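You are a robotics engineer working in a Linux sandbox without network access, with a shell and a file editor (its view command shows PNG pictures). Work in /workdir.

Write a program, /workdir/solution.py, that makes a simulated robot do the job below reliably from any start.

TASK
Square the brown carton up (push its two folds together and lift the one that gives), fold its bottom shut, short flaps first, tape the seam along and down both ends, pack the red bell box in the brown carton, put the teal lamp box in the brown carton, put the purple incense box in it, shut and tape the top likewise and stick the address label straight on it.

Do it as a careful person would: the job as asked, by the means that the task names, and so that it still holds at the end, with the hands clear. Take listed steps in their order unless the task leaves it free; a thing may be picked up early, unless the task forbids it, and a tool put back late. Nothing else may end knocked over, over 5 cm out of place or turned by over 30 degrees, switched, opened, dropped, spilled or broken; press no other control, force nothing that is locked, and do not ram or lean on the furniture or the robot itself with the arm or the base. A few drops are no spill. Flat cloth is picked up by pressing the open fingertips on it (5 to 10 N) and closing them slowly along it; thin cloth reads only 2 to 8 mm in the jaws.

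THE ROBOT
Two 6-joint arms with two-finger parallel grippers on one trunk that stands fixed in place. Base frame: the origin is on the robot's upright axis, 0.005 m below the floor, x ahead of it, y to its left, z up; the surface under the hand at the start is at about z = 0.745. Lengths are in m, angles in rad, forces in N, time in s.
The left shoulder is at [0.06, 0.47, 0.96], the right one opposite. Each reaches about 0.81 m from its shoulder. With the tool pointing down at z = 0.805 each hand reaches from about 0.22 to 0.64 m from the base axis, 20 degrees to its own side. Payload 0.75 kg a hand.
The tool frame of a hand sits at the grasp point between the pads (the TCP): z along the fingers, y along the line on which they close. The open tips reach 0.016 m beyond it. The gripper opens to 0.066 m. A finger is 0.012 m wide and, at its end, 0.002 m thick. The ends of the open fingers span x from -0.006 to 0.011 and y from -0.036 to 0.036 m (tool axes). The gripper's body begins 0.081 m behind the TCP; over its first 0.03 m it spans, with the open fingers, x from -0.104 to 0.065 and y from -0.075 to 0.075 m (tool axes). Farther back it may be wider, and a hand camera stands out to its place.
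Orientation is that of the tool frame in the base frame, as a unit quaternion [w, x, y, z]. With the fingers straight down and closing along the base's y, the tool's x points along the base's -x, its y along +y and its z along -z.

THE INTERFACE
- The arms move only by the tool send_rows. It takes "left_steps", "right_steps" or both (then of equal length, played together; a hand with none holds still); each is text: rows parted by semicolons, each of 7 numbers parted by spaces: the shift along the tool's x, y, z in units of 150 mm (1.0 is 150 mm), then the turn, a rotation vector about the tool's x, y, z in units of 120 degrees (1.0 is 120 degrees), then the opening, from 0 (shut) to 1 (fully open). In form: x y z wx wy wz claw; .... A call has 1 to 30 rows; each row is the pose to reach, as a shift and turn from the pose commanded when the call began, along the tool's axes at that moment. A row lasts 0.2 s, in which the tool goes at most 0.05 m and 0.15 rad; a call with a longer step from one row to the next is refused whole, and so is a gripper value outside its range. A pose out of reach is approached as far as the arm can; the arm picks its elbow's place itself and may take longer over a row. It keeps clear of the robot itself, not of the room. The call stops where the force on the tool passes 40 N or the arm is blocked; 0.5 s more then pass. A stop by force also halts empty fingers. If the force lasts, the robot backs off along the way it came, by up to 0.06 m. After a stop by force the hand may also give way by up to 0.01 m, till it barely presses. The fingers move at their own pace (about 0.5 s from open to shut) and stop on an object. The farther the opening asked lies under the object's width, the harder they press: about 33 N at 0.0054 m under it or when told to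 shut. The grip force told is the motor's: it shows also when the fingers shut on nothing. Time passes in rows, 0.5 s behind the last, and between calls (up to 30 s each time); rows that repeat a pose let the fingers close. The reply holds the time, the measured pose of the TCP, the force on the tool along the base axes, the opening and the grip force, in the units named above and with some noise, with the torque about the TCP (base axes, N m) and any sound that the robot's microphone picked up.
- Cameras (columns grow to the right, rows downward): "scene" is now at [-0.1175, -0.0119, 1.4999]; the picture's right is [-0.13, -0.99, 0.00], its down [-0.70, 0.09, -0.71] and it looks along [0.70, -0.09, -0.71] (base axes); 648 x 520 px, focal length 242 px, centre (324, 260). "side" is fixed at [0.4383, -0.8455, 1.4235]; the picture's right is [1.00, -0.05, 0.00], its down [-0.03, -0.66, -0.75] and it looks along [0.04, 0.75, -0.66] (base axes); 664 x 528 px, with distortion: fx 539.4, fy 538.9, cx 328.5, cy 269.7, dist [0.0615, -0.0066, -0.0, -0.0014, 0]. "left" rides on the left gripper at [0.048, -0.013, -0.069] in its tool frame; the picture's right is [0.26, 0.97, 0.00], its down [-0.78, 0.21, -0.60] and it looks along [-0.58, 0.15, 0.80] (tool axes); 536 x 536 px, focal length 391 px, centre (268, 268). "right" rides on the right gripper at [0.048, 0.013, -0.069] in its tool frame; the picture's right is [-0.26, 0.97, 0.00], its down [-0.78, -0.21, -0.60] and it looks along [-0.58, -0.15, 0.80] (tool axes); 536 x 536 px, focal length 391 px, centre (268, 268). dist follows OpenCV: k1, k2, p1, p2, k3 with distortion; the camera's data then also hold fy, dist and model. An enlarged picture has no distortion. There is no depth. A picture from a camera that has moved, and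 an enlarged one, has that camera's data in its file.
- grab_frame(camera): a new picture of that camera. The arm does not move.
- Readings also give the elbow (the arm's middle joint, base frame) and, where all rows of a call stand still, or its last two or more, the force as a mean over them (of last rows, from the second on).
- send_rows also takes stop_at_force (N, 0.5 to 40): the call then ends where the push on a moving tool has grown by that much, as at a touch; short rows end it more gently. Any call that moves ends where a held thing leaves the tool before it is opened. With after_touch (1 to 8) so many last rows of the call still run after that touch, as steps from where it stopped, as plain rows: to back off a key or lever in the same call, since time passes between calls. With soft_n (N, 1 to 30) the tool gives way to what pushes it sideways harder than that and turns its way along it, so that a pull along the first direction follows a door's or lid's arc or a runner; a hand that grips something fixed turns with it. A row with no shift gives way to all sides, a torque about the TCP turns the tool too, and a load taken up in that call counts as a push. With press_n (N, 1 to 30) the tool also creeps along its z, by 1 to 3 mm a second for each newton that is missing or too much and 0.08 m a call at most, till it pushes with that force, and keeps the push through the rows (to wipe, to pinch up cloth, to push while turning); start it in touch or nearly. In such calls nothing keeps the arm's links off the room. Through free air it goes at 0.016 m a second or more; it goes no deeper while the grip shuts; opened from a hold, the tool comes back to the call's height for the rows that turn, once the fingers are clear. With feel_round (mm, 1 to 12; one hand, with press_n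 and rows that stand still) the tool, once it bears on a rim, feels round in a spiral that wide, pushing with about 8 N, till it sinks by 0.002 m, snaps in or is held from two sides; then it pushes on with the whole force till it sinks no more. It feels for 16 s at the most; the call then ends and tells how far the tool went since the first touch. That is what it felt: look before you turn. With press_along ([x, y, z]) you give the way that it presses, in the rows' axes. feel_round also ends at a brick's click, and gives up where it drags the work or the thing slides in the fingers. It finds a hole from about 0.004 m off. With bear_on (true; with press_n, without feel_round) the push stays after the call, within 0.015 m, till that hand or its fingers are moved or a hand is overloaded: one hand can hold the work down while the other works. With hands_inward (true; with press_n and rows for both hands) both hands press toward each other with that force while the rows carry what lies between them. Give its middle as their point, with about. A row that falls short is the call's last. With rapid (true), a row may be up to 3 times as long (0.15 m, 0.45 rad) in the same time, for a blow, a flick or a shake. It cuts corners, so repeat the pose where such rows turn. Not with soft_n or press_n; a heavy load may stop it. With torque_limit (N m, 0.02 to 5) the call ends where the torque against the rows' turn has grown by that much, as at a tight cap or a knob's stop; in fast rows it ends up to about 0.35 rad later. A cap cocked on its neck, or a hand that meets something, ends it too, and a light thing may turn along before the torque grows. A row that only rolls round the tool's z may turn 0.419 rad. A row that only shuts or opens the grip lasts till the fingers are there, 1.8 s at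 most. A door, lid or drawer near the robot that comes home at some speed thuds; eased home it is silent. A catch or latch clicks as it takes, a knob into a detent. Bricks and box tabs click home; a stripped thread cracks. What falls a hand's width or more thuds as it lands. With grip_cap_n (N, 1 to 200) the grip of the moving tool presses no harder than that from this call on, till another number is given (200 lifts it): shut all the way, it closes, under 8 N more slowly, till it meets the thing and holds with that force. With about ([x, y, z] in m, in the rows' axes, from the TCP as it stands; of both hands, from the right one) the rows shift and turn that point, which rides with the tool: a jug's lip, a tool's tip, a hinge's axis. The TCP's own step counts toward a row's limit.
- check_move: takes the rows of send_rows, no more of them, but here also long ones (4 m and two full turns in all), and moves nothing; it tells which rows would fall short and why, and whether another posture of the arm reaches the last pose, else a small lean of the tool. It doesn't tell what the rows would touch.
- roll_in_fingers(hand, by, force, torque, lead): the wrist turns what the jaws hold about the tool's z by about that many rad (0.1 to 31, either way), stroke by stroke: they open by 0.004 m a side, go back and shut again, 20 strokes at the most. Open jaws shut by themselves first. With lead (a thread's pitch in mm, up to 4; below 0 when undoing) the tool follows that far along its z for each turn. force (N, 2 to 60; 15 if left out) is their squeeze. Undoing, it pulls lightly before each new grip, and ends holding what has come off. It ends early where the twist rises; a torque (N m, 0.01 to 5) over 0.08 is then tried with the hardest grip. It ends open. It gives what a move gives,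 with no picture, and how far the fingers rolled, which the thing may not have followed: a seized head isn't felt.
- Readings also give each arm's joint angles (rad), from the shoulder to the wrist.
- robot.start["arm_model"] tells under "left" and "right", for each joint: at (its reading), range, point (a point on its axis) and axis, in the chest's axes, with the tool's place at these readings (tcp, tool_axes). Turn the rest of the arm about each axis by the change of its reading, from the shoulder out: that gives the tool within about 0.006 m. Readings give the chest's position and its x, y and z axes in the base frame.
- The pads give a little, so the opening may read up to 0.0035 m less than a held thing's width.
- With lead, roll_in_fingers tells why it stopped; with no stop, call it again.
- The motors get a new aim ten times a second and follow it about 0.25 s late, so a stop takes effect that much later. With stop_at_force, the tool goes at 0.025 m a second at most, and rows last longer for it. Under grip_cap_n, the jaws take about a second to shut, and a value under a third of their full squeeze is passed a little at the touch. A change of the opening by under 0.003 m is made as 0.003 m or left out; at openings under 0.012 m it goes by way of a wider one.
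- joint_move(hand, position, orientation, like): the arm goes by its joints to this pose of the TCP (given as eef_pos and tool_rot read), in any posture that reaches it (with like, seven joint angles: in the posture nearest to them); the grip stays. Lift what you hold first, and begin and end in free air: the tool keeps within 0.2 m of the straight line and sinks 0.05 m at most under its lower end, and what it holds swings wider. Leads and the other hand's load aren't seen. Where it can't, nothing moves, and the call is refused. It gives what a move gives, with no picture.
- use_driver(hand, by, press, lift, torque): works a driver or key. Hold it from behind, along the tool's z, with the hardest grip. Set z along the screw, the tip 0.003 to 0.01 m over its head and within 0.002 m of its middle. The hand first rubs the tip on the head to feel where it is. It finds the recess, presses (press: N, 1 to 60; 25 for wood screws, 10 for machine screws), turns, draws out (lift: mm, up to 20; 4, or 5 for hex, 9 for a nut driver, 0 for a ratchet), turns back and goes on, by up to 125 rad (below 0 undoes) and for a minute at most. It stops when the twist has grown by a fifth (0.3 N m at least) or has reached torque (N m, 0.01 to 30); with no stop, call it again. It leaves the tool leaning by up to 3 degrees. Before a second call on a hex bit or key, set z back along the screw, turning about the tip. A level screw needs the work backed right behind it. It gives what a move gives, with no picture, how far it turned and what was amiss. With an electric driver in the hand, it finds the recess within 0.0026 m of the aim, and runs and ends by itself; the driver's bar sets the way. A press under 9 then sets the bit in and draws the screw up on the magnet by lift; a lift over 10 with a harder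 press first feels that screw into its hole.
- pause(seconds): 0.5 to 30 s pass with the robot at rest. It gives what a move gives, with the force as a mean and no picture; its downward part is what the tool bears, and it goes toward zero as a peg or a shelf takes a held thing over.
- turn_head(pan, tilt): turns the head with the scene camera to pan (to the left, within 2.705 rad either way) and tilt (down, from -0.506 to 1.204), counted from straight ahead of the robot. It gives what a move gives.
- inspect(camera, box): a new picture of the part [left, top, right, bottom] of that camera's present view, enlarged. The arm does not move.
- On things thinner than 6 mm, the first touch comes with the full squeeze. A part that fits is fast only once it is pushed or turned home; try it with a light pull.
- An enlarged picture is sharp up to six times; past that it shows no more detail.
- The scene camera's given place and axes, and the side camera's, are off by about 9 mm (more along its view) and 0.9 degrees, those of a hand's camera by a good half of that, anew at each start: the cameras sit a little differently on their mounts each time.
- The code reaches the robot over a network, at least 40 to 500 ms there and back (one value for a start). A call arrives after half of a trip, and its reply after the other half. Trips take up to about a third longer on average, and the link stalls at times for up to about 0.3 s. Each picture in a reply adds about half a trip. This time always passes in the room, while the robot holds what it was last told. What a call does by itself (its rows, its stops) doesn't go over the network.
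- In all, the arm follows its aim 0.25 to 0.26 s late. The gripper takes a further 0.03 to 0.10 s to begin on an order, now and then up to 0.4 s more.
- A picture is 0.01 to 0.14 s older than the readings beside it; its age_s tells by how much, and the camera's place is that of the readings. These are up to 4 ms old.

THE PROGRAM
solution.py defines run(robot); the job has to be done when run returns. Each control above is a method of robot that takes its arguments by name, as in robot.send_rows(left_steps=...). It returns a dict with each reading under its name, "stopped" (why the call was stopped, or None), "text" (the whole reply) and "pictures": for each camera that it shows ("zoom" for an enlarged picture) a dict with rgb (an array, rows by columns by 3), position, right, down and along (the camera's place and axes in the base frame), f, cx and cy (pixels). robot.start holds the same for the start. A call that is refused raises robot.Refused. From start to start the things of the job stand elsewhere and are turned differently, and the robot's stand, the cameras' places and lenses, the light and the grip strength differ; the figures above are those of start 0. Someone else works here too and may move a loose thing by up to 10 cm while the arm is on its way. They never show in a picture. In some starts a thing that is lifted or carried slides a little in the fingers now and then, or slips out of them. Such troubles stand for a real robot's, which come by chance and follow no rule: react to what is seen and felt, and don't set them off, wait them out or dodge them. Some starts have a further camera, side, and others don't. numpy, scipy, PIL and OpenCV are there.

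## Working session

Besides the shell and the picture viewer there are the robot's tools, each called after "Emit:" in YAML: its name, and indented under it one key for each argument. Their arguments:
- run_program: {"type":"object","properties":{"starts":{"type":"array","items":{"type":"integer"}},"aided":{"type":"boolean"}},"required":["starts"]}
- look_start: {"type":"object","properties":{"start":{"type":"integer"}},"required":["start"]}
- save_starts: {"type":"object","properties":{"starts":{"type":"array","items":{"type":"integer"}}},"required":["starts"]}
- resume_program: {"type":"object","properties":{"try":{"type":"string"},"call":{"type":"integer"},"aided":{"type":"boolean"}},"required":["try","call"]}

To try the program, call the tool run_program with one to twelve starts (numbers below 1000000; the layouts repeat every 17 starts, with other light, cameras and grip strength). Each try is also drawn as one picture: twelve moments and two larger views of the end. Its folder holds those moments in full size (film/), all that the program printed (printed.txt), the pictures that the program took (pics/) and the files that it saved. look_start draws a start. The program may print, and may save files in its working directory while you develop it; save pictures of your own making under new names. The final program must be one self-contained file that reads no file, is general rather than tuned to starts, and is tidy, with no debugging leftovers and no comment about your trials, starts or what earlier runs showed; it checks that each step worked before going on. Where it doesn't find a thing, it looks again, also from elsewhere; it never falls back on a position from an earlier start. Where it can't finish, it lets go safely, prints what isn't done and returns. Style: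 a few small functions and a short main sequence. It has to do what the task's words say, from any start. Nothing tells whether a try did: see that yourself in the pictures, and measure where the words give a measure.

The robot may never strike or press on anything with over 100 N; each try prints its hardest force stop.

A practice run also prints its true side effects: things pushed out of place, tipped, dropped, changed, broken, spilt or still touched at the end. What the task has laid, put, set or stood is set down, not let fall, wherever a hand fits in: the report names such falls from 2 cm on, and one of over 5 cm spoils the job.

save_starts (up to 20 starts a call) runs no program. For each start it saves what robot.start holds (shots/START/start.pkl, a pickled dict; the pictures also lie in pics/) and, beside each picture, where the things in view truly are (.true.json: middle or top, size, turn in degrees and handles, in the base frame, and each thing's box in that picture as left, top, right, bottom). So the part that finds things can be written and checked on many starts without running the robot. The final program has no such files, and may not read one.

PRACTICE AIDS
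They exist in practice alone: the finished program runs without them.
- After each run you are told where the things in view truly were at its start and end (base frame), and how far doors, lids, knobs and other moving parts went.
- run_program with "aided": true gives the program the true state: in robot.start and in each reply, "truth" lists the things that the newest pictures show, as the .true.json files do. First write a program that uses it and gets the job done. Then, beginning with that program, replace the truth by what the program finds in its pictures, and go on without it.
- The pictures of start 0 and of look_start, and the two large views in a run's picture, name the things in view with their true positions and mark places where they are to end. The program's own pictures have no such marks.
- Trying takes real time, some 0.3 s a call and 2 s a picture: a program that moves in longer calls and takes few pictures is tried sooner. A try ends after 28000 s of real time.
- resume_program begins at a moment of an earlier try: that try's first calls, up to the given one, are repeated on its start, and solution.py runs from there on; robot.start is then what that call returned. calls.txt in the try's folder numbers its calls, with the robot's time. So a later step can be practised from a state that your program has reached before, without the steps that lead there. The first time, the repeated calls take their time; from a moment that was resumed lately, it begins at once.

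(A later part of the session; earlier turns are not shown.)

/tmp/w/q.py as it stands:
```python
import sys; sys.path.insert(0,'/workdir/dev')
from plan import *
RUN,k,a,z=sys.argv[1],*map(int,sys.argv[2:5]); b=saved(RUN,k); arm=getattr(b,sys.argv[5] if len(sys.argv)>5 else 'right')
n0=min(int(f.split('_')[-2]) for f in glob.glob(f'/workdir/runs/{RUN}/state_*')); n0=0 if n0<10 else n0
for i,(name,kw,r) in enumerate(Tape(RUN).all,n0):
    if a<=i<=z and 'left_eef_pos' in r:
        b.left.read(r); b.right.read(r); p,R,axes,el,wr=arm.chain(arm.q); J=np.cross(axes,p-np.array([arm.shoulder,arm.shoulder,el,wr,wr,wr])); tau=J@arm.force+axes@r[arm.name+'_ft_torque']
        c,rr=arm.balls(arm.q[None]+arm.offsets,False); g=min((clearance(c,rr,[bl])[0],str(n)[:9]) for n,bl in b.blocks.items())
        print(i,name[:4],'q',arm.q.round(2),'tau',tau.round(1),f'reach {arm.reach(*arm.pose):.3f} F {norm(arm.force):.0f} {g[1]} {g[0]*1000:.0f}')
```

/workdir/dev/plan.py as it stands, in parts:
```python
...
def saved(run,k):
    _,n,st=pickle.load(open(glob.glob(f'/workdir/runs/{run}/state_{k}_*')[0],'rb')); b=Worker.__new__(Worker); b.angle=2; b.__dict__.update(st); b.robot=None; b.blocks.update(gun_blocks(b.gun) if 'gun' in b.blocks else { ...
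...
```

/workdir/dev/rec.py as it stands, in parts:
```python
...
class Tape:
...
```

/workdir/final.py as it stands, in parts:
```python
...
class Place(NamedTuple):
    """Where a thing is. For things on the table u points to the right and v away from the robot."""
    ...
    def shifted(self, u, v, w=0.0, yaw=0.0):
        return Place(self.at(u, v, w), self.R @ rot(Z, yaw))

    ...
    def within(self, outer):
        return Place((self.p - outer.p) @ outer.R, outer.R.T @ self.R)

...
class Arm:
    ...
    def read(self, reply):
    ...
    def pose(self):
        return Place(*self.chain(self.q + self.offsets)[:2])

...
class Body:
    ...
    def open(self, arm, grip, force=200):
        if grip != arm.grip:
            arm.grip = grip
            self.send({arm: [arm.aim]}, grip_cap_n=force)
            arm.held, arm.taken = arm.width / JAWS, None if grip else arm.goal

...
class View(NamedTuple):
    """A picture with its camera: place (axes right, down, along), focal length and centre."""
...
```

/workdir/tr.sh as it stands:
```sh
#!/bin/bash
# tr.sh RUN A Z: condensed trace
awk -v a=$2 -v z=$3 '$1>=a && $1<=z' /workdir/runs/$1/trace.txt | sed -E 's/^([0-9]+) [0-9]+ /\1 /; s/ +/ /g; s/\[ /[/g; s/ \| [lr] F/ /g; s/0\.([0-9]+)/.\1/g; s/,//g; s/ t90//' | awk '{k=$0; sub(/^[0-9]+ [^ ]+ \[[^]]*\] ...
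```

```bash
cd /workdir
awk '/== 8/,0' runs/103_start57/log.txt | sed -E 's/the force on the tool passed.*//; s/ +/ /g' | cut -c1-130 | grep -v "rips 0" | sed -n '14,44p'; ./tr.sh 103_start57 452 476 150; python3 /tmp/w/q.py 103_start57 11 538 547 | cut -c1-50,88-
```

```text
[349] teal lamp box [0.96] moved[ 3 -4] -0 0.06 err[0 1] 0 
 chose <lambda> [0, 0, 0, 66] room 47 cpu 0
[353] teal lamp box [0.94] moved[0 0] 0 0.06 err[0 1] 0 
[363] standing carton [0.82] moved[1 1] -0 91.4 err[1 0 0] -1 90 bbf=90 rbf=90
[364] purple incense box [0.99] moved[0 0] 0 0.036 err[-1 0] 0 
 chose <lambda> [0.007, 0, 38, 60] room 6 cpu 0
[368] purple incense box [0.98] moved[0 0] -0 0.036 err[-1 0] 0 
[378] purple incense box [0.98] moved[5 1] 1 0.036 err[-1 0] -0 
 chose <lambda> [0.007, 90, 38, 60] room 6 cpu 0
[383] purple incense box [0.97] moved[0 0] 0 0.036 err[-1 0] -0 
[393] purple incense box [0.98] moved[12 5] 2 0.036 err[-1 0] 0 
 chose <lambda> [0, 0, 38, 60] room 4 cpu 0
[398] purple incense box [0.96] moved[0 0] -0 0.036 err[-1 0] 0 
[408] purple incense box [0.99] moved[10 -4] -0 0.036 err[0 1] 0 
 chose <lambda> [0, 0, 0, 66] room 38 cpu 0
[412] purple incense box [0.97] moved[0 0] 0 0.036 err[0 0] 0 
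[421] standing carton [0.85] moved[-1 -1] 1 91.4 err[-1 1 0] -0 90 bbf=90 rbf=90
[428] standing carton [0.82] moved[ 1 -1] -1 91.5 err[0 0 0] 0 90 bbf=90 fbf=90 rbf=90
== 9 fold_flaps call 429 t=1384
[442] overbend:288: stopped in row 1 (right hand): the held thing left the tool; the commanded pose is now the measured one
[448] standing carton [0.81] moved[-1 -1] -0 91.3 err[-1 0 0] 0 90 bbf=90 fbf=90 lbf=90 ltf=100 lw=88 rtf=91
 chose <lambda> 40 room 15 cpu 0
[470] standing carton [0.85] moved[1 0] -0 40.9 44.6 err[-1 -1 0] 0 90 bbf=90 btf=40 ftf=44 lbf=90 ltf=88 lw=88 rtf=91
[477] standing carton [0.8] moved[-2 22] -8 40.2 47.2 err[ 0 -1 0] -0 90 bbf=90 btf=40 fbf=90 ftf=47 lbf=90 ltf=88 lw=88 rtf=91
[482] standing carton [0.74] moved[-1 0] 0 91.7 err[-1 0 0] -0 90 bbf=90 btf=90 fbf=90 ftf=90 lbf=90 ltf=90 lw=88 rtf=91
== 10 take_gun call 483 t=1540
 chose <lambda> 6 room 19 cpu 0
[488] tape gun [0.89] moved[ 6 -11] 6 err[0 0] -0 
 chose <lambda> 0 room 20 cpu 0
[491] tape gun [0.87] moved[0 0] 0 err[0 0] -0 
== 11 lay_tape call 507 t=1590
452 fold_long:300 [-4 8 9] w0 [-22 -4 -1] w33 [.487 -.093 .795] y-65.0 bbf=90 fbf=90 lbf=90 ltf=100 lw=88 rtf=91
454 fold_long:301 [-4 9 8] w0 [15 3 1] w2 [.487 -.093 .795] y-65.0 bbf=90 fbf=90 lbf=90 ltf=100 lw=88 rtf=91
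455 fold_long:301 [-3 8 8] w0 [-1 -1 8] w2 [.487 -.094 .795] y-65.0 bbf=90 ftf=51 lbf=90 ltf=100 lw=88 rbf=90 rtf=91
456 fold_long:301 [-2 8 8] w0 [1 -1 9] w2 [.487 -.093 .795] y-65.0 bbf=90 ftf=78 lbf=90 ltf=100 lw=88 rbf=90 rtf=91
457 fold_flaps:338 [5 -12 -4] w0 [2 0 8] w2 [.487 -.093 .795] y-65.0 fbf=90 ftf=78 lbf=90 ltf=89 lw=88 rbf=90 rtf=91
458 fold_long:300 [7 -14 -5] w33 [1 0 9] w2 [.487 -.093 .795] y-65.0 fbf=90 ftf=78 lbf=90 ltf=89 lw=88 rbf=90 rtf=91
459 fold_long:300 [1 -2 5] w33 [1 0 9] w2 [.487 -.093 .795] y-65.0 bbf=90 fbf=90 ftf=78 ltf=89 lw=88 rbf=90 rtf=91
462 fold_long:301 [-4 12 3] w2 [1 0 8] w2 [.487 -.093 .795] y-65.0 bbf=90 fbf=90 ftf=78 ltf=89 lw=88 rbf=90 rtf=91
463 fold_long:301 [-7 9 7] w3 [1 1 8] w2 [.488 -.093 .795] y-65.0 bbf=90 btf=32 fbf=90 ftf=77 ltf=89 lw=88 rbf=90 rtf=92
464 fold_flaps:340 [-5 5 7] w2 [-1 2 -1] w2 [.488 -.095 .795] y-65.0 bbf=90 btf=70 ftf=45 lbf=90 ltf=88 lw=88 rbf=90 rtf=91
466 fold_flaps:342 [6 -8 -2] w2 [11 2 -1] w2 [.487 -.093 .795] y-65.0 btf=42 fbf=90 ftf=47 lbf=90 ltf=88 lw=88 rbf=90 rtf=91
467 fold_flaps:342 [7 -9 -10] w26 [12 2 1] w2 [.487 -.093 .795] y-65.0 btf=40 fbf=90 ftf=47 lbf=90 ltf=88 lw=88 rbf=90 rtf=91
468 fold_flaps:342 [7 -9 -9] w26 [11 1 -6] w26 [.487 -.093 .795] y-65.0 btf=40 fbf=90 ftf=44 lbf=90 ltf=88 lw=88 rbf=90 rtf=91
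469 fold_flaps:342 [6 -10 -7] w26 [-13 0 3] w26 [.487 -.093 .795] y-65.0 btf=40 ftf=44 lbf=90 ltf=88 lw=88 rbf=90 rtf=91
471 hold_shut:322 [6 -9 -8] w66 [-13 0 3] w26 [.487 -.093 .795] y-65.0 bbf=90 btf=40 ftf=44 lbf=90 ltf=88 lw=88 rtf=91
472 hold_shut:322 [-5 10 5] w66 [-9 0 3] w26 [.487 -.093 .795] y-65.0 bbf=90 btf=40 fbf=90 ftf=44 lbf=90 ltf=88 lw=88 rtf=91
474 hold_shut:323 [-5 0 19] w65 [-10 1 3] w26 [.506 -.094 .795] y-71.0 bbf=90 btf=64 fbf=90 ftf=83 lbf=90 ltf=90 lw=88 rtf=91
475 hold_shut:323 [-4 0 22] w65 [-9 1 3] w26 [.506 -.094 .795] y-71.0 bbf=90 btf=68 fbf=90 ftf=84 lbf=90 ltf=90 lw=88 rtf=91
476 hold_shut:326 [2 -2 -5] w66 [-9 -1 2] w26 [.51 -.093 .795] y-73.0 bbf=90 btf=40 fbf=90 ftf=47 lbf=90 ltf=88 lw=88 rtf=91
538 send q [ 1.37  1.12  0.96  0.94 -1.03 -2.09] tach 0.563 F 22 platform 14
539 send q [ 1.37  1.13  0.96  0.94 -1.03 -2.09] tach 0.563 F 22 platform 14
540 send q [ 1.37  1.13  0.96  0.94 -1.03 -2.09] tach 0.563 F 22 platform 14
541 send q [ 1.37  1.13  0.96  0.94 -1.03 -2.09] tach 0.563 F 23 platform 14
542 join q [ 1.37  1.13  0.96  0.94 -1.03 -2.09] tach 0.563 F 23 platform 14
543 send q [ 1.37  1.11  0.94  0.94 -1.73 -2.64] tach 0.566 F 7 platform 26
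544 join q [ 1.37  1.11  0.94  0.94 -1.73 -2.64] tach 0.566 F 6 platform 26
545 join q [ 1.37  1.11  0.94  0.95 -1.73 -2.63] tach 0.565 F 11 platform 28
546 send q [ 1.37  1.1   0.94  0.96 -1.74 -2.64] tach 0.565 F 3 platform 31
547 join q [ 1.37  1.1   0.94  0.96 -1.74 -2.64] tach 0.565 F 4 platform 31
```

```bash
cd /workdir && cat > /tmp/w/hs.py <<'E'
import sys; sys.path.insert(0,'/workdir/dev')
from plan import *
for RUN in sys.argv[1:]:
  RUN=RUN.split('/')[-1]; T=Tape(RUN).all; b=saved(RUN,3); a=b.left; out=[]; last=-9
  for l in open(f'/workdir/runs/{RUN}/trace.txt'):
    w=l.split()
    if w[2].startswith('hold_shut') and w[2].endswith(':323'):
        i=int(w[0]); r=T[i][2]; a.read(r); t={x['name']:x for x in r['truth']}; c=t['brown carton']; top=i>330
        P=b.gauge@Place(np.array(c['centre']),rot(Z,c['yaw'])).shifted(0,-SIDE if top else SIDE,HALF); h=a.pose.shifted(.003,0,.016).within(P)
        fl=[t.get(f'brown carton {n} flap',{}).get('now',0) for n in(('back top','front top') if top else ('front bottom','back bottom'))]
        if i-last>1: out.append(f'| yaw{np.degrees(np.arctan2(h.R[1,2],h.R[0,2])):.0f}')
        out.append(f"v{h.p[1]*1000:.0f},z{h.p[2]*1000:.0f},{fl[0]:.0f}/{fl[1]:.0f}"); last=i
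  print(RUN[-2:],*out)
E
python3 /tmp/w/hs.py runs/103_*; ./tr.sh 103_start57 369 403 110 | grep "^[0-9]* pick" | cut -d' ' -f1-6
```

```text
51 | yaw-2 v1,z8,90/90 v1,z8,90/90 | yaw-5 v0,z8,90/90 v-1,z8,90/90
52 | yaw-0 v-0,z7,90/90 v-1,z7,90/90 | yaw-0 v-1,z7,89/90 v1,z6,90/90
53 | yaw-0 v-1,z7,90/90 v-0,z7,90/90 | yaw-0 v-2,z7,90/90 v-0,z7,90/90
54 | yaw1 v0,z7,90/90 v0,z6,90/90 | yaw0 v-1,z7,90/90 v0,z7,90/90
55 | yaw0 v-0,z8,90/90 v-0,z7,90/90 | yaw-0 v-1,z8,90/90 v-1,z8,90/90
56 | yaw-5 v2,z8,89/90 v2,z7,90/90 | yaw-6 v1,z8,90/90 v2,z7,90/90
57 | yaw0 v-1,z5,90/90 v-2,z6,90/90 | yaw4 v-33,z15,64/83 v-33,z14,68/84 | yaw-1 v-1,z6,90/90 v1,z6,90/90
58 | yaw-1 v1,z6,90/90 v0,z6,90/90 | yaw-0 v-2,z6,90/90 v-1,z6,90/90
59 | yaw-0 v2,z6,90/90 v1,z6,90/90 | yaw0 v-1,z6,90/90 v-1,z6,90/90
60 | yaw1 v-2,z8,90/90 v-2,z8,90/90 | yaw1 v-1,z8,90/90 v-1,z8,90/90
61 | yaw1 v-2,z6,90/90 v-2,z6,90/90 | yaw0 v-3,z6,90/90 v-1,z5,90/90
62 | yaw0 v0,z9,90/90 v0,z9,90/90 | yaw8 v1,z9,90/90 v-0,z9,90/90
369 pick:559 [-14 7 12] w66
370 pick:560 [0 2 12] w50
371 pick:562 [14 -7 -4] w0
372 pick:562 [0 -2 5] w0
385 pick:560 [-5 5 12] w40
386 pick:562 [21 -12 -3] w0
387 pick:562 [1 -1 4] w0
400 pick:560 [9 -3 4] w50
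401 pick:562 [21 -11 -3] w41
402 pick:562 [1 0 6] w41
```

```bash
cd /workdir && awk '/== 11/,0' runs/103_start61/log.txt | sed -E 's/the force on the tool passed.*//; s/ +/ /g' | cut -c1-120 | head -32; python3 /tmp/w/q.py 103_start61 11 500 516 | cut -c1-50,88-; ls runs/103_start61/p | tail -5
```

```text
== 11 lay_tape call 464 t=1483
[467] tape gun in the hand [0.73] moved[5 6] -3 err[-1 -1 -1] -2 
[468] standing carton [0.78] moved[-1 0] -0 91.3 err[-1 0 -1] -0 90 bbf=90 btf=90 fbf=90 ftf=90 lbf=90 ltf=90 lw=89 rtf=
 chose tape_right_half 0 room 10 cpu 0
[470] rips 1 fk 136,0,-41 -64 true 138,-3,-45 -63 dh 0,1,2 F7,-9,1
[471] rips 0 fk 130,-2,-9 -70 true 137,-3,-41 -61 dh -4,1,5 F3,-3,-18
[472] rips 1 fk 138,-1,37 -60 true 152,-1,5 -50 dh -5,1,5 F7,0,-17
[475] rips 6 fk -4,0,14 -10 true -12,1,14 -12 dh 1,2,-3 F-3,-8,7
[480] rips 5 fk -110,-4,6 -9 true -125,4,8 -13 dh 2,1,-4 F-4,-8,0
 chose tape_left_end [0, -0.085, 35, 38] room 8 cpu 1
[488] rips 0 fk -135,-1,-5 67 true -142,16,-27 60 dh 9,1,1 F-3,-17,2
[489] rips 0 fk -131,0,12 73 true -135,16,-12 66 dh 10,1,2 F-3,-18,1
[490] rips 0 fk -127,-2,9 73 true -131,15,-15 66 dh 10,1,2 F3,17,-12
[491] rips 0 fk -127,-1,8 73 true -131,15,-16 66 dh 9,1,1 F1,21,-13
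[492] rips 0 fk -125,-1,8 73 true -131,14,-17 66 dh 9,1,2 F3,21,-12
[493] rips 0 fk -122,-2,6 74 true -131,16,-26 64 dh 10,1,3 F1,21,-13
[494] rips 0 fk -120,-2,13 76 true -132,16,-27 64 dh 11,1,4 F-4,-8,-1
[495] rips 1 fk -117,-1,21 79 true -132,17,-27 64 dh 12,1,5 F-3,-10,0
[496] roll:428: heard: rip, snap, rip
[496] rips 2 fk -117,0,2 82 true -131,16,-53 66 dh 13,1,6 F-2,-9,3
[497] rips 0 fk -142,0,7 79 true -160,18,-46 63 dh 12,1,6 F-2,-18,2
[502] tear_off:479: heard: snap
[503] tear_off:479: stopped in row 3 (right hand): 
[505] tear_off:479: stopped (right hand): 
== 12 return_gun call 510 t=1622
 chose lower_gun 0 room 34 cpu 0
[511] lower_gun:514: right hand out of reach, approached as far as the arm can: row 13 (row 13: the arm can't take that 
[512] lower_gun:514: right hand out of reach, approached as far as the arm can: row 1 (row 1: the arm can't take that po
[512] REFUSED joint_move it found no way there; nothing moved
[519] tape gun [0.88] moved[16 -5] -1 err[0 0] -0 
[520] standing carton [0.68] moved[5 0] 0 91.2 err[ 0 0 -1] 0 90 bbf=90 btf=90 ftf=90 rbf=90 rtf=90
== 13 stick_label call 521 t=1647
500 send q [ 1.41  1.03  1.07  1.2  -1.07 -2.21] tach 0.549 F 14 feeder 31
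501 join q [ 1.41  1.03  1.07  1.2  -1.07 -2.21] tach 0.549 F 14 feeder 31
502 send q [ 1.42  0.96  1.05  1.19 -1.78 -2.65] tach 0.552 F 33 platform 80
503 send q [ 1.42  0.96  1.05  1.21 -1.78 -2.65] t552 F 4 platform 81
504 join q [ 1.42  0.96  1.05  1.21 -1.78 -2.65] t552 F 3 platform 81
505 join q [ 1.42  0.95  1.05  1.24 -1.78 -2.68] tach 0.552 F 6 platform 87
506 send q [ 1.42  0.53  1.23  1.47 -1.63 -2.68] tach 0.527 F 1 mast 143
507 send q [ 1.42  0.54  1.42  1.5  -1.51 -2.46] tach 0.497 F 1 mast 142
508 send q [ 0.63 -0.32  2.3   0.59 -0.71 -0.48] tach 0.301 F 14 right sho 179
509 send q [ 0.58 -0.33  2.3   0.51 -0.69 -0.36] tach 0.300 F 14 right sho 179
510 paus q [ 0.58 -0.33  2.3   0.5  -0.69 -0.35] tach 0.300 F 13 right sho 179
511 send q [ 0.25 -0.25  2.16  0.52 -0.01  0.49] tach 0.336 F 14 right sho 207
512 send q [ 0.25 -0.25  2.16  0.54 -0.01  0.49] tach 0.337 F 13 right sho 208
513 join q [ 0.25 -0.25  2.16  0.53 -0.01  0.48] tach 0.337 F 8 right sho 208
514 send q [-0.34 -0.04  1.9   0.01  1.26  2.68] tach 0.398 F 14 right sho 191
515 join q [-0.34 -0.04  1.9   0.01  1.27  2.69] tach 0.399 F 4 right sho 192
516 send q [-0.35  0.34  2.17  0.01  0.61  2.69] tach 0.333 F 4 table 38
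468.png
519.png
520.png
522.png
546.png
```

```bash
cd /workdir && cat build.sh && wc -l dev/*.py && grep -n "^def \|^class " dev/stages.py
```

```text
#!/bin/bash
# assemble the final program as final.py
cd /workdir; (cat dev/core.py; echo; tail -n +2 dev/sight.py; echo; tail -n +2 dev/stages.py) > final.py; python3 -m py_compile final.py && wc final.py
    16 dev/calfit.py
    21 dev/calfit2.py
   496 dev/core.py
   266 dev/core_v1.py
   103 dev/dbg.py
    25 dev/diag.py
    15 dev/dry.py
    10 dev/ed.py
    12 dev/fk.py
    16 dev/handview.py
    85 dev/kin.py
     7 dev/kp.py
    19 dev/layouts.py
   111 dev/lib.py
    28 dev/ortho.py
    56 dev/plan.py
    60 dev/pnp.py
   141 dev/rec.py
    37 dev/servo.py
    21 dev/servofit.py
   361 dev/sight.py
   302 dev/sight_v1.py
   686 dev/stages.py
   158 dev/stages_v1.py
     3 dev/stub.py
  3055 total
5:def find_item(body, item, guess, reach=0.11, yaw=45):
11:def find_gun(body, guess):
15:def find_lying(body, guess, angles):
22:def find_standing(body, guess, upper, angles=(90,)):
29:def approach(find, found, hover):
39:def survey(body):
55:def find_order(body, guess):
64:def gun_blocks(gun):
68:def has_room(body, top, angle=90):
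75:def spots(body, height):
86:def slide_flat(body, goal):
101:def at_folds(mat, stance, angle, force=0.0, gap=0.0):
115:def push_open(body, stance, force):
144:def flat_places(body):
152:def square(body):
165:def stand_up(body, plan):
185:def stand_at(body, goal):
190:def shear(body, spot, peak=150):
207:def set_square(body):
227:def tip_over(body, mat):
248:def turn_upright(body):
267:def fold_short(body, top):
284:def overbend(body, top):
293:def fold_long(body, top, arm, pitch, angle):
306:def askew(arm, wrist):
312:def hold_shut(body):
330:def fold_flaps(body):
353:def carry(arm, gun):
359:def held_gun(droop):
364:def slid(arm):
369:def on_handle(gun, twist, grip):
373:def lift_gun(body):
395:def show_gun(body, pitch=-22):
399:def take_gun(body):
409:def find_held_gun(body):
418:def rolling(body, tilt, u, height, swing, pace, push=(0, 0)):
425:def roll(body, *rows, tilt=0):
432:def tape_right_half(body, tilt):
447:def on_left_end(arm, bite, depth):
453:def tape_left_end(body, stance):
473:def tear_off(body):
483:def tape_left_half(body):
492:def lay_tape(body):
509:def lower_gun(body, twist):
521:def return_gun(body):
527:def seal(body):
537:def pick(body, arm, item, guess, grasps, further):
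569:def pass_on(body, item, guess, grasps):
580:def put_in(body, item):
595:def relay_place(body):
599:def push_home(body):
608:def pack(body):
620:def on_label(point, direction, pitch, grip=0):
624:def peel_label(body, flap):
635:def dab_label(body, flap):
649:def stick_label(body):
667:def let_go(body):
677:def run(robot):
```

```bash
cd /workdir && cat /tmp/w/to.py && cat /tmp/w/to2.py
```

```text
import sys; sys.path.insert(0,'/workdir/dev')
from plan import *
def load(a,q):
    p,R,ax,el,wr=a.chain(q); rad=np.cross(ax[1],Z); x=lambda s:(s-a.shoulder)@rad
    return 8.3*x(el)+4.5*x(wr)+7.3*x(wr+.11*R[:,2])+4*x((Place(p,R)@a.gun).at(.1,.017))
def case(RUN,k,n):
    b=saved(RUN,k); r=Tape(RUN).all[n][2]
    for a in b.arms: a.read(r); a.halt()
    return b
CASES=[('099_start41',5,256),('099_start42',5,260),('099_start48',5,256),('099_start37',11,488),('099_start49',5,248),('097_start41',5,261),('097_start35',11,481)]
if __name__=='__main__':
  for c in CASES:
    b=case(*c); a=b.right; q0=a.target; wr=a.chain(q0)[4]; print(c,q0.round(2),'wrist',wr.round(3),f'load {load(a,q0):.2f}')
    for tilt,yaw,d in[(20,0,0),(40,0,0),(40,-20,0),(40,-30,0),(40,-20,.1),(60,0,0),(60,-10,.1)]:
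        R=rot(Z,yaw)@rot(b.top.u,tilt)@a.goal.R; q=a.angles((wr+HAND*R[:,2])[None],R[None],q0)[0]+[0,0,d,0,0,0]
        bl=a.balls(q[None]); ro=(Place(*a.chain(q)[:2])@a.gun).shifted(*ROLLER).within(b.top).p
        print('   ',tilt,yaw,d,q[3:].round(2),f'{load(a,q):.2f} work {clearance(*bl,b.work)[0]*1000:.0f} blocks {clearance(*bl,list(b.blocks.values()))[0]*1000:.0f}',(ro*1000).round())
from to import *
for c in CASES:
    b=case(*c); a=b.right; a.grip=0; b.room=1
    def tj(arm,q):
        bl=a.balls(q); print(c[0][4:],q[25,3:].round(2),a.offsets[4].round(3),[round(load(a,x),2) for x in q[[0,12,25,28,32,38,51]]],'work',(clearance(*bl,b.work)[[0,4,12,19,25,38,51]]*1000).round(),'gaps',(b.gaps(a,q,True).min()*1000).round(),np.abs(np.diff(q,axis=0)).max().round(2))
        Body.turn_joints(b,arm,q)
    b.turn_joints=tj; tear_off(b); print('   room',round(b.room,3))
```

```bash
cd /workdir && cat dev/core.py
```

```text
import copy
import itertools
import re
from contextlib import suppress
from functools import partial
from typing import NamedTuple

import cv2
import numpy as np
from scipy.optimize import least_squares
from scipy.spatial.transform import Rotation

X, Y, Z = np.eye(3)


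class Failed(Exception):
    """A step of the job could not be done."""


# ---------------------------------------------------------------- geometry

def norm(v):
    return np.linalg.norm(v, axis=-1)


def unit(v):
    return np.asarray(v, float) / norm(v)[..., None]


def turn(vector):
    vector = np.array(vector, float)
    return Rotation.from_rotvec(vector.reshape(-1, 3)).as_matrix().reshape(*vector.shape, 3)


def rot(axis, degrees):
    return turn(unit(axis) * np.radians(degrees))


def rotvec(R):
    return Rotation.from_matrix(R).as_rotvec()


def frame(z, y):
    """Tool axes with the fingers along z that close along y."""
    z = unit(z)
    y = unit(y - z * (y @ z))
    return np.column_stack([np.cross(y, z), y, z])


def aimed(direction, pitch):
    """Tool axes that point along a level direction, pitch degrees downward, with level jaws."""
    side = np.cross(Z, direction)
    return rot(side, pitch) @ frame(direction, side)


class Place(NamedTuple):
    """Where a thing is. For things on the table u points to the right and v away from the robot."""
    p: np.ndarray
    R: np.ndarray
    u = property(lambda self: self.R[:, 0])
    v = property(lambda self: self.R[:, 1])

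    def at(self, u, v, w=0.0):
        return self.p + self.R @ [u, v, w]

    def shifted(self, u, v, w=0.0, yaw=0.0):
        return Place(self.at(u, v, w), self.R @ rot(Z, yaw))

    def turned(self, axis, degrees):
        return Place(self.p, self.R @ rot(axis, degrees))

    def nudged(self, change):
        """This place shifted and turned (by a rotation vector) along its own axes."""
        return Place(self.at(*change[:3]), self.R @ turn(change[3:]))

    def __matmul__(self, inner):
        return Place(self.at(*inner.p), self.R @ inner.R)

    def within(self, outer):
        return Place((self.p - outer.p) @ outer.R, outer.R.T @ self.R)

    def block(self, low, high):
        """The block that spans low to high in this place's axes."""
        return self.at(*np.add(low, high) / 2), self.R, np.subtract(high, low) / 2


BASE = Place(np.zeros(3), np.eye(3))


def clearance(centres, radii, blocks):
    """The least gap between balls (by rows of a path) and blocks."""
    middles, axes, halves = map(np.array, zip(*blocks))
    outside = np.abs(np.einsum("nkbi,bij->nkbj", centres[:, :, None] - middles, axes)) - halves
    gaps = norm(np.maximum(outside, 0)) + np.minimum(outside.max(axis=-1), 0)
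    return (gaps - radii[:, None]).min(axis=(1, 2))


# ---------------------------------------------------------------- arms

UPPER, FORE, HAND = np.array([0.06, 0, 0.3]), 0.3, 0.1997
TOOL = np.array([[0, 0, 1], [0, 1, 0], [-1, 0, 0.0]])
LOWEST = np.array([-3.054, -1.815, 0.035, -3.054, -1.832, -3.054])
HIGHEST = np.array([3.054, 1.221, 3.106, 3.054, 2.199, 3.054])
NEAREST, FARTHEST = 0.135, 0.599
PARKED = np.array([0.2, -0.2, 1.6, 0, 1.1, 0])
JAWS = 0.066
FAST, STEADY, SLOW = 0.025, 0.012, 0.006
# A joint comes to rest off its command by its sag (linear in the levers of elbow,
# wrist, hand and camera) and by its friction, which grows with that sag.
SAG = np.array([[0, 0, 0, 0], [0.0334, -0.0033, 0.0276, -0.0035], [0, -0.0027, 0.028, -0.0077],
                [0, 0, 0.0728, 0.0118], [0, 0, 0.0233, 0.0118], [0, 0, 0, 0.025]])
BIAS = np.array([0, 0.0078, -0.0025, 0, 0, 0])
FRICTION = np.array([0.0028, 0.0107, 0.0053, 0.0032, 0.0043, 0.0038])
LOAD_FRICTION = np.array([0, 0.593, 0.384, 0, 0, 0])
STIFFNESS = np.array([170, 170, 300, 60, 150, 18.0])
# The hand as balls (x, y, z, radius) in the tool's axes: fingers, rail, cameras, wrist.
HAND_BALLS = np.array(
    [[x, side * y, z, r] for x, y, z, r in [(0.003, 0.002, 0.012, 0.005), (0.003, 0.008, -0.012, 0.012),
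                                            (-0.008, 0.016, -0.045, 0.013), (0.016, 0.016, -0.045, 0.013),
                                            (-0.008, 0.063, -0.088, 0.014), (0.013, 0.063, -0.088, 0.014),
                                            (0.003, 0.025, -0.095, 0.025)] for side in (1, -1)]
    + [[0.054, 0.015, -0.08, 0.013], [0.054, -0.015, -0.08, 0.013], [-0.08, 0, -0.105, 0.026],
       [-0.045, 0, -0.115, 0.025], [0, 0, -0.135, 0.035], [0, 0, -0.2, 0.04]])


class Way(NamedTuple):
    """A waypoint: true tool pose, opening on the way there, force to press with and metres a row."""
    p: np.ndarray
    R: np.ndarray
    grip: float
    pace: float = FAST
    push: np.ndarray = np.zeros(3)

    def moved(self, shift, pace=FAST):
        return Way(self.p + shift, self.R, self.grip, pace)


def tips(point, R, grip, pace=FAST, push=np.zeros(3), finger=0):
    """The waypoint that puts the fingertips' middle (or one finger, +1 or -1) on a point."""
    return Way(point - R @ [0.003, finger * grip * JAWS / 2, 0.016], R, grip, pace, push)


def rows_between(a, b):
    return int(np.ceil(max(norm(b.p - a.p) / b.pace, norm(rotvec(a.R.T @ b.R)) / (0.04 + 4 * b.pace), 1e-6)))


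def between(a, b, rows):
    """Places, axes and pushes from waypoint a (left out) to b."""
    share = np.arange(1, rows + 1)[:, None] / rows
    return a.p + share * (b.p - a.p), a.R @ turn(share * rotvec(a.R.T @ b.R)), a.push + share * (b.push - a.push)


class Arm:
    """One arm: its true pose, and the commands that bring it to a true pose."""
    shoulder = property(lambda self: self.stand + [0.06, 0.47 * self.side, 0.96])

    def __init__(self, name, reply):
        self.name = name
        self.side = 1 if name == "left" else -1
        self.signs = np.array([-self.side, 1, 1, -self.side, 1, -self.side])
        self.offsets, self.stand = np.zeros(6), np.zeros(3)
        self.weight, self.load, self.taken = 0.0, np.zeros((0, 4)), None
        self.grip = self.held = min(1.0, reply[name + "_width"] / JAWS)
        self.read(reply)
        self.halt()

    def read(self, reply):
        w, x, y, z = reply[self.name + "_tool_rot"]
        self.told = Place(self.stand + reply[self.name + "_eef_pos"], Rotation.from_quat([x, y, z, w]).as_matrix())
        self.q = np.delete(reply[self.name + "_joint angles"], 2) * self.signs
        if abs(self.q[4]) > 0.1:
            self.q = self.angles(self.told.p[None], self.told.R[None], self.q)[0]
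        self.width = reply[self.name + "_width"]
        self.force = np.array(reply[self.name + "_wrist_force"])

    def halt(self):
        """Aim at staying where the arm is."""
        self.target, self.heading = self.q + self.offsets, np.zeros(6)
        self.aim, = self.commands(self.target[None], np.zeros((1, 3)))

    def reach(self, p, R):
        return norm(p - HAND * R[..., 2] - self.shoulder)

    @property
    def pose(self):
        return Place(*self.chain(self.q + self.offsets)[:2])

    @property
    def lag(self):
        return self.pose.p - self.goal.p

    @property
    def goal(self):
        return Way(*self.chain(self.target)[:2], self.grip, FAST, self.push)

    def chain(self, q):
        """Tool place and axes, each joint's axis, the elbow and the wrist at joint angles q."""
        q = np.moveaxis(q, -1, 0)[..., None]
        waist = turn(q[0] * Z)
        elbow = self.shoulder + waist @ turn(q[1] * Y) @ UPPER
        fore = waist @ turn((q[1] + q[2] - np.pi / 2) * Y)
        wrist = elbow + FORE * fore[..., 0]
        rolled = fore @ turn(q[3] * X)
        hand = rolled @ turn(q[4] * Y) @ turn(q[5] * X)
        axes = [waist[..., 2], waist[..., 1], waist[..., 1], fore[..., 0], rolled[..., 1], hand[..., 0]]
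        return wrist + HAND * hand[..., 0], hand @ TOOL, np.stack(axes, axis=-2), elbow, wrist

    def angles(self, p, R, before):
        """The joint angles along a path of tool poses, going on from the angles before."""
        wrist = p - HAND * R[..., 2] - self.shoulder
        upper, bend = norm(UPPER), np.arctan2(UPPER[0], UPPER[2])
        far = np.clip(norm(wrist), 0.02, upper + FORE - 1e-6)
        waist = np.arctan2(wrist[:, 1], wrist[:, 0])
        lift = np.arctan2(norm(wrist[:, :2]), wrist[:, 2]) - bend
        lift -= np.arccos((upper ** 2 + far ** 2 - FORE ** 2) / (2 * upper * far))
        elbow = np.pi + bend - np.arccos((upper ** 2 + FORE ** 2 - far ** 2) / (2 * upper * FORE))
        M = turn(np.outer(np.pi / 2 - lift - elbow, Y)) @ turn(np.outer(-waist, Z)) @ R @ TOOL.T
        plain = np.arctan2(M[:, 1, 0], -M[:, 2, 0])
        roll = np.unwrap(np.r_[before[3], plain], period=np.pi)[1:]
        tilt = np.arccos(np.clip(M[:, 0, 0], -1, 1)) * np.cos(roll - plain)
        spin = np.unwrap(np.r_[before[5], np.arctan2(M[:, 0, 1], M[:, 0, 2]) + roll - plain])[1:]
        return np.column_stack([waist, lift, elbow, roll, tilt, spin])

    def room(self, p, R, q, planning=True):
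        """How far a path stays from the ends of the arm's reach and joints, in metres (a radian as 0.1)."""
        reach, motors = self.reach(p, R), q - self.offsets
        jerk = planning * np.abs(np.diff(q, axis=0, prepend=q[:1])).max()
        return min((FARTHEST - 0.01 * self.weight - reach.max()) / (1 + 0.5 * self.weight), reach.min() - NEAREST, 0.1 * (0.9 - jerk),
                   0.1 * np.minimum(motors - LOWEST, HIGHEST - motors).min() - 0.003)

    def posture(self, ways):
        """The joint angles at the first waypoint from which the arm follows them all best."""
        parts = [between(a, b, rows_between(a, b)) for a, b in zip(ways[:1] + ways, ways)]
        p, R, _ = map(np.concatenate, zip(*parts))
        paths = [self.angles(p, R, [0, 0, 0, roll, 0, 0]) for roll in (-np.pi / 2, np.pi / 2)]
        return max(paths, key=lambda q: min(self.room(p, R, q), 0.02) - 0.001 * norm(q[0] - self.target))[0]

    def balls(self, q, loaded=True):
        """Balls round the hand, its load and the forearm along a joint path."""
        p, R, _, elbow, wrist = self.chain(q)
        balls = np.vstack([HAND_BALLS, self.load[:None if loaded else 0]])
        balls[:8, 1] += np.sign(balls[:8, 1]) * self.grip * JAWS / 2
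        forearm = wrist[:, None] + np.linspace(0.2, 1, 5)[:, None] * (elbow - wrist)[:, None]
        return np.hstack([p[:, None] + balls[:, :3] @ R.transpose(0, 2, 1), forearm]), np.r_[balls[:, 3], [0.035] * 5]

    def commands(self, q, push):
        """The poses to ask for so that the true joints follow q and the tool presses with push."""
        p, R, axes, elbow, wrist = self.chain(q)
        shoulder = np.broadcast_to(self.shoulder, p.shape)
        joints = np.stack([shoulder, shoulder, elbow, wrist, wrist, wrist], axis=1)
        levers = [spot[:, None] - joints for spot in (elbow, wrist, wrist + 0.1 * R[..., 2])] + [-0.1 * R[:, None, :, 0]]
        sag = sum(share * np.cross(lever, axes)[..., 2] for share, lever in zip(SAG.T, levers))
        effort = (np.cross(axes, p[:, None] - joints) * (push + self.weight * Z)[:, None]).sum(axis=-1) / STIFFNESS
        headings = []
        for change in np.diff(q, axis=0, prepend=self.target[None]):
            self.heading = np.clip(self.heading + change / 0.002, -1, 1)
            headings.append(self.heading)
        self.target, self.push = q[-1], push[-1]
        friction = np.array(headings) * (FRICTION + LOAD_FRICTION * np.abs(sag))
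        asked = np.clip(q - self.offsets - sag - BIAS + effort + friction, LOWEST + 0.005, HIGHEST - 0.005)
        return list(map(Place, *self.chain(asked)[:2]))


class Body:
    """The robot with both arms. Without a robot it only rehearses and notes the room that it had."""
    arms = property(lambda self: (self.left, self.right))

    def __init__(self, robot):
        self.robot = robot
        self.left, self.right = Arm("left", robot.start), Arm("right", robot.start)
        self.blocks = {"platform": BASE.block((-0.5, -0.6, 0), (0.175, 0.6, 0.833)),
                       "mast": BASE.block((-0.3, -0.1, 0), (-0.06, 0.1, 1.6)),
                       "left shoulder": BASE.block((0, 0.41, 0), (0.12, 0.53, 0.98)),
                       "right shoulder": BASE.block((0, -0.53, 0), (0.12, -0.41, 0.98))}
        self.work = []
        self.room, self.heard = np.inf, []

    def call(self, control, **arguments):
        reply = getattr(self.robot, control)(**arguments)
        self.heard += re.findall(r"\b(?:rip|snap)\b", reply["text"])
        if "left_eef_pos" in reply:
            self.left.read(reply)
            self.right.read(reply)
        return reply

    def check(self, holds, trouble):
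        if self.robot and not holds:
            raise Failed(trouble)

    def forget(self, *names):
        self.blocks = {name: block for name, block in self.blocks.items() if name not in names}

    def other(self, arm):
        return self.left if arm is self.right else self.right

    def rehearse(self, step, *arguments):
        """The least room, in metres, that the arms would have in a step; below zero it cannot be done."""
        double = copy.copy(self)
        double.robot, double.room, double.blocks = None, np.inf, dict(self.blocks)
        double.left, double.right = copy.copy(self.left), copy.copy(self.right)
        with suppress(Failed):
            step(double, *arguments)
        return double.room

    def choose(self, step, options, ample=0.012):
        """The first of the options that leaves ample room in a step, or else the one that leaves most."""
        best, widest = None, -0.003
        for option in options:
            room = self.rehearse(step, option)
            if room > widest:
                best, widest = option, room
            if widest > ample:
                break
        if best is None:
            self.room = -1
            raise Failed("there is no place where the arms can work")
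        return best

    def best(self, step, options, ample=0.012):
        return step(self, self.choose(step, options, ample))

    def insist(self, arm, step, *arguments):
        """Do a step. Where a thing slips or the hand is stopped, let go, draw back and begin it again."""
        for _ in range(3 if self.robot else 0):
            with suppress(Failed):
                return step(self, *arguments)
            self.withdraw(arm)
        return step(self, *arguments)

    def withdraw(self, arm):
        """Put what the hand still holds back where it was taken, let go and park."""
        if arm.taken and arm.width > 0.002:
            with suppress(Failed):
                self.go(arm, arm.taken.moved(max(0, arm.goal.p[2] - arm.taken.p[2]) * Z, STEADY), arm.taken.moved(0, SLOW))
        arm.weight, arm.load = 0.0, np.zeros((0, 4))
        self.open(arm, min(1, max(arm.grip, arm.held) + 0.2))
        with suppress(Failed):
            self.go(arm, arm.goal.moved(0.04 * (Z - arm.goal.R[:, 2]), STEADY))
        self.park(arm)

    def gaps(self, arm, q, working=False):
        """How far an arm stays from the things and the other arm along a joint path. At work its fingers may touch."""
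        centres, radii = arm.balls(q)
        centres, radii, work = (centres[:, 4:], radii[4:], []) if working else (centres, radii, self.work)
        others, sizes = self.other(arm).balls(self.other(arm).target[None])
        apart = norm(centres[:, :, None] - others) - radii[:, None] - sizes
        return np.minimum(apart.min(axis=(1, 2)), clearance(centres, radii, [*self.blocks.values(), *work]))

    def route(self, arm, last):
        """A joint path to the angles last that keeps off the things, the work and the other arm."""
        first, chance = arm.target, np.random.default_rng(0)
        vias = first + np.sort(chance.random((1500, 2, 6)), axis=1) * (last - first)
        vias += chance.normal(size=(1500, 2, 6)) * chance.random((1500, 1, 1)) * [0.4, 0.7, 0.7, 0.2, 0.5, 0]
        vias = np.clip(vias, LOWEST + 0.2, HIGHEST - 0.2)
        plans = [np.array([first, last])] + [np.array([first, *via, last]) for via in vias]
        ends = self.gaps(arm, plans[0])
        paces = np.array([0.06, 0.06, 0.07, 0.11, 0.11, 0.13])
        best, widest = None, -np.inf
        for plan in sorted(plans, key=lambda plan: norm(np.diff(plan, axis=0) / paces).sum()):
            q = np.vstack([np.linspace(a, b, int(norm((b - a) / paces)) + 2)[1:] for a, b in zip(plan, plan[1:])])
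            rows = np.arange(len(q))
            wanted = np.minimum(0.03, np.minimum(ends[0] + 0.003 * rows, ends[1] + 0.003 * rows[::-1]) - 0.002)
            spare = min((self.gaps(arm, q) - wanted).min(), arm.room(*arm.chain(q)[:2], q) + 0.003)
            if spare > widest:
                best, widest = q, spare
            if spare >= 0:
                break
        if widest < -0.015:
            raise Failed(f"the {arm.name} arm finds no free way")
        return best

    def enter(self, arm, ways):
        """Go through free air to the first waypoint, in a posture that suits the others too."""
        last = arm.posture(ways)
        self.open(arm, ways[0].grip)
        self.allow(arm, ways[0].p[None], ways[0].R[None], last[None])
        self.swing(arm, last)

    def enter_both(self, pairs):
        for arm, *ways in zip(self.arms, *pairs):
            self.enter(arm, ways)

    def park(self, arm):
        self.swing(arm, PARKED * [-arm.side, 1, 1, 1, 1, 1])

    def swing(self, arm, last):
        for _ in range(3 if self.robot else 0):
            self.turn_joints(arm, self.route(arm, last))
            self.settle(arm)
            if np.abs(arm.q + arm.offsets - last).max() < 0.5:
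                break
            arm.halt()
            self.settle(arm)
        self.check(norm(arm.pose.p - arm.chain(last)[0]) < 0.04, f"the {arm.name} hand does not get to its work")
        arm.target = arm.target if self.robot else last

    def turn_joints(self, arm, q):
        self.send({arm: arm.commands(q, np.zeros((len(q), 3)))})

    def settle(self, arm, stopped=False):
        """Bring the motors to their aim by a joint move, since rows count from a command that drifts and that a stop resets."""
        x, y, z, w = Rotation.from_matrix(arm.aim.R).as_quat().tolist()
        with suppress(self.robot.Refused):
            stopped = self.call("joint_move", hand=arm.name, position=(arm.aim.p - arm.stand).tolist(), orientation=[w, x, y, z],
                                like=np.insert(arm.q * arm.signs, 2, 0).tolist())["stopped"]
        arm.aim = arm.told if stopped else arm.aim

    def allow(self, arm, p, R, q):
        self.check(arm.room(p, R, q, planning=False) > -0.012, f"the {arm.name} hand cannot reach its work")
        if not self.robot:
            gap = self.gaps(arm, q, working=True).min()
            self.room = min(self.room, arm.room(p, R, q), max(gap, gap / 4))
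            if self.room < -0.003:
                raise Failed("there is no room")

    def move(self, ways):
        """Lead the arms together through their lists of waypoints; the jaws change while they stand."""
        parts, last = {arm: [] for arm in ways}, {arm: arm.goal for arm in ways}
        for ends in zip(*ways.values()):
            ends = dict(zip(ways, ends))
            for arm, end in ends.items():
                if end.grip != arm.grip:
                    self.follow(parts)
                    self.open(arm, end.grip)
            rows = max(rows_between(last[arm], ends[arm]) for arm in ways)
            for arm in ways:
                parts[arm].append(between(last[arm], ends[arm], rows))
            last = ends
        self.follow(parts)

    def go(self, arm, *ways):
        self.move({arm: ways})

    def together(self, pairs):
        self.move(dict(zip(self.arms, zip(*pairs))))

    def follow(self, parts):
        commands = {}
        for arm in filter(parts.get, parts):
            p, R, push = map(np.concatenate, zip(*parts[arm]))
            q = arm.angles(p, R, arm.target)
            self.allow(arm, p, R, q)
            commands[arm], parts[arm] = arm.commands(q, push), []
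        if commands:
            self.send(commands)

    def open(self, arm, grip, force=200):
        if grip != arm.grip:
            arm.grip = grip
            self.send({arm: [arm.aim]}, grip_cap_n=force)
            arm.held, arm.taken = arm.width / JAWS, None if grip else arm.goal

    def wait(self, seconds):
        if self.robot:
            self.call("pause", seconds=seconds)

    def send(self, commands, **options):
        """Send the arms' commanded poses. Friction reads as force, most in a stretched arm, so a stop or two are gone past."""
        rows, stops = cut_rows(commands) if self.robot else [], 0
        for arm in [] if self.robot else commands:
            arm.q = arm.target - arm.offsets
        while rows:
            for arm, poses in zip(commands, zip(*rows[:30])):
                numbers = [np.r_[(p - arm.aim.p) @ arm.aim.R / 0.15, np.degrees(rotvec(arm.aim.R.T @ R)) / 120, arm.grip]
                           for p, R in poses]
                options[arm.name + "_steps"] = ";".join(" ".join(f"{x:.5f}" for x in row) for row in numbers)
            stopped = self.call("send_rows", **options)["stopped"] or ""
            done = int((re.findall(r"row (\d+)", stopped) or [30])[0])
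            for arm, pose in zip(commands, rows[:max(done, 1)][-1]):
                arm.aim = pose
            if stopped:
                stops += 1
                stretched = any(arm.name in stopped and arm.reach(*arm.pose) > 0.45 for arm in self.arms)
                self.recover([] if "grip_cap_n" in options or "force" in stopped and stops <= 1 + 2 * stretched else commands)
            rows = cut_rows(dict(zip(commands, zip(*rows[done:])))) if stopped else rows[done:]

    def recover(self, blocked):
        for arm in blocked:
            arm.halt()
        for arm in self.arms:
            self.settle(arm, stopped=True)
        self.check(not blocked, "a hand was stopped on its way")


def cut_rows(commands):
    """The arms' commanded poses in rows that the robot takes, and in short ones where an arm is nearly stretched."""
    def length(arm, a, b):
        stretch = abs(arm.reach(*a) - arm.reach(*b)) / max(0.002, 0.15 * (0.575 - 0.008 * arm.weight - arm.reach(*a)))
        return max(norm(b.p - a.p) / 0.048, norm(rotvec(a.R.T @ b.R)) / 0.147, stretch)

    rows, last = [], [arm.aim for arm in commands]
    for poses in zip(*commands.values()):
        n = 1 + int(max(map(length, commands, last, poses)))
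        rows += zip(*[map(Place, *between(Way(*a, 0), Way(*b, 0), n)[:2]) for a, b in zip(last, poses)])
        last = poses
    return rows
```

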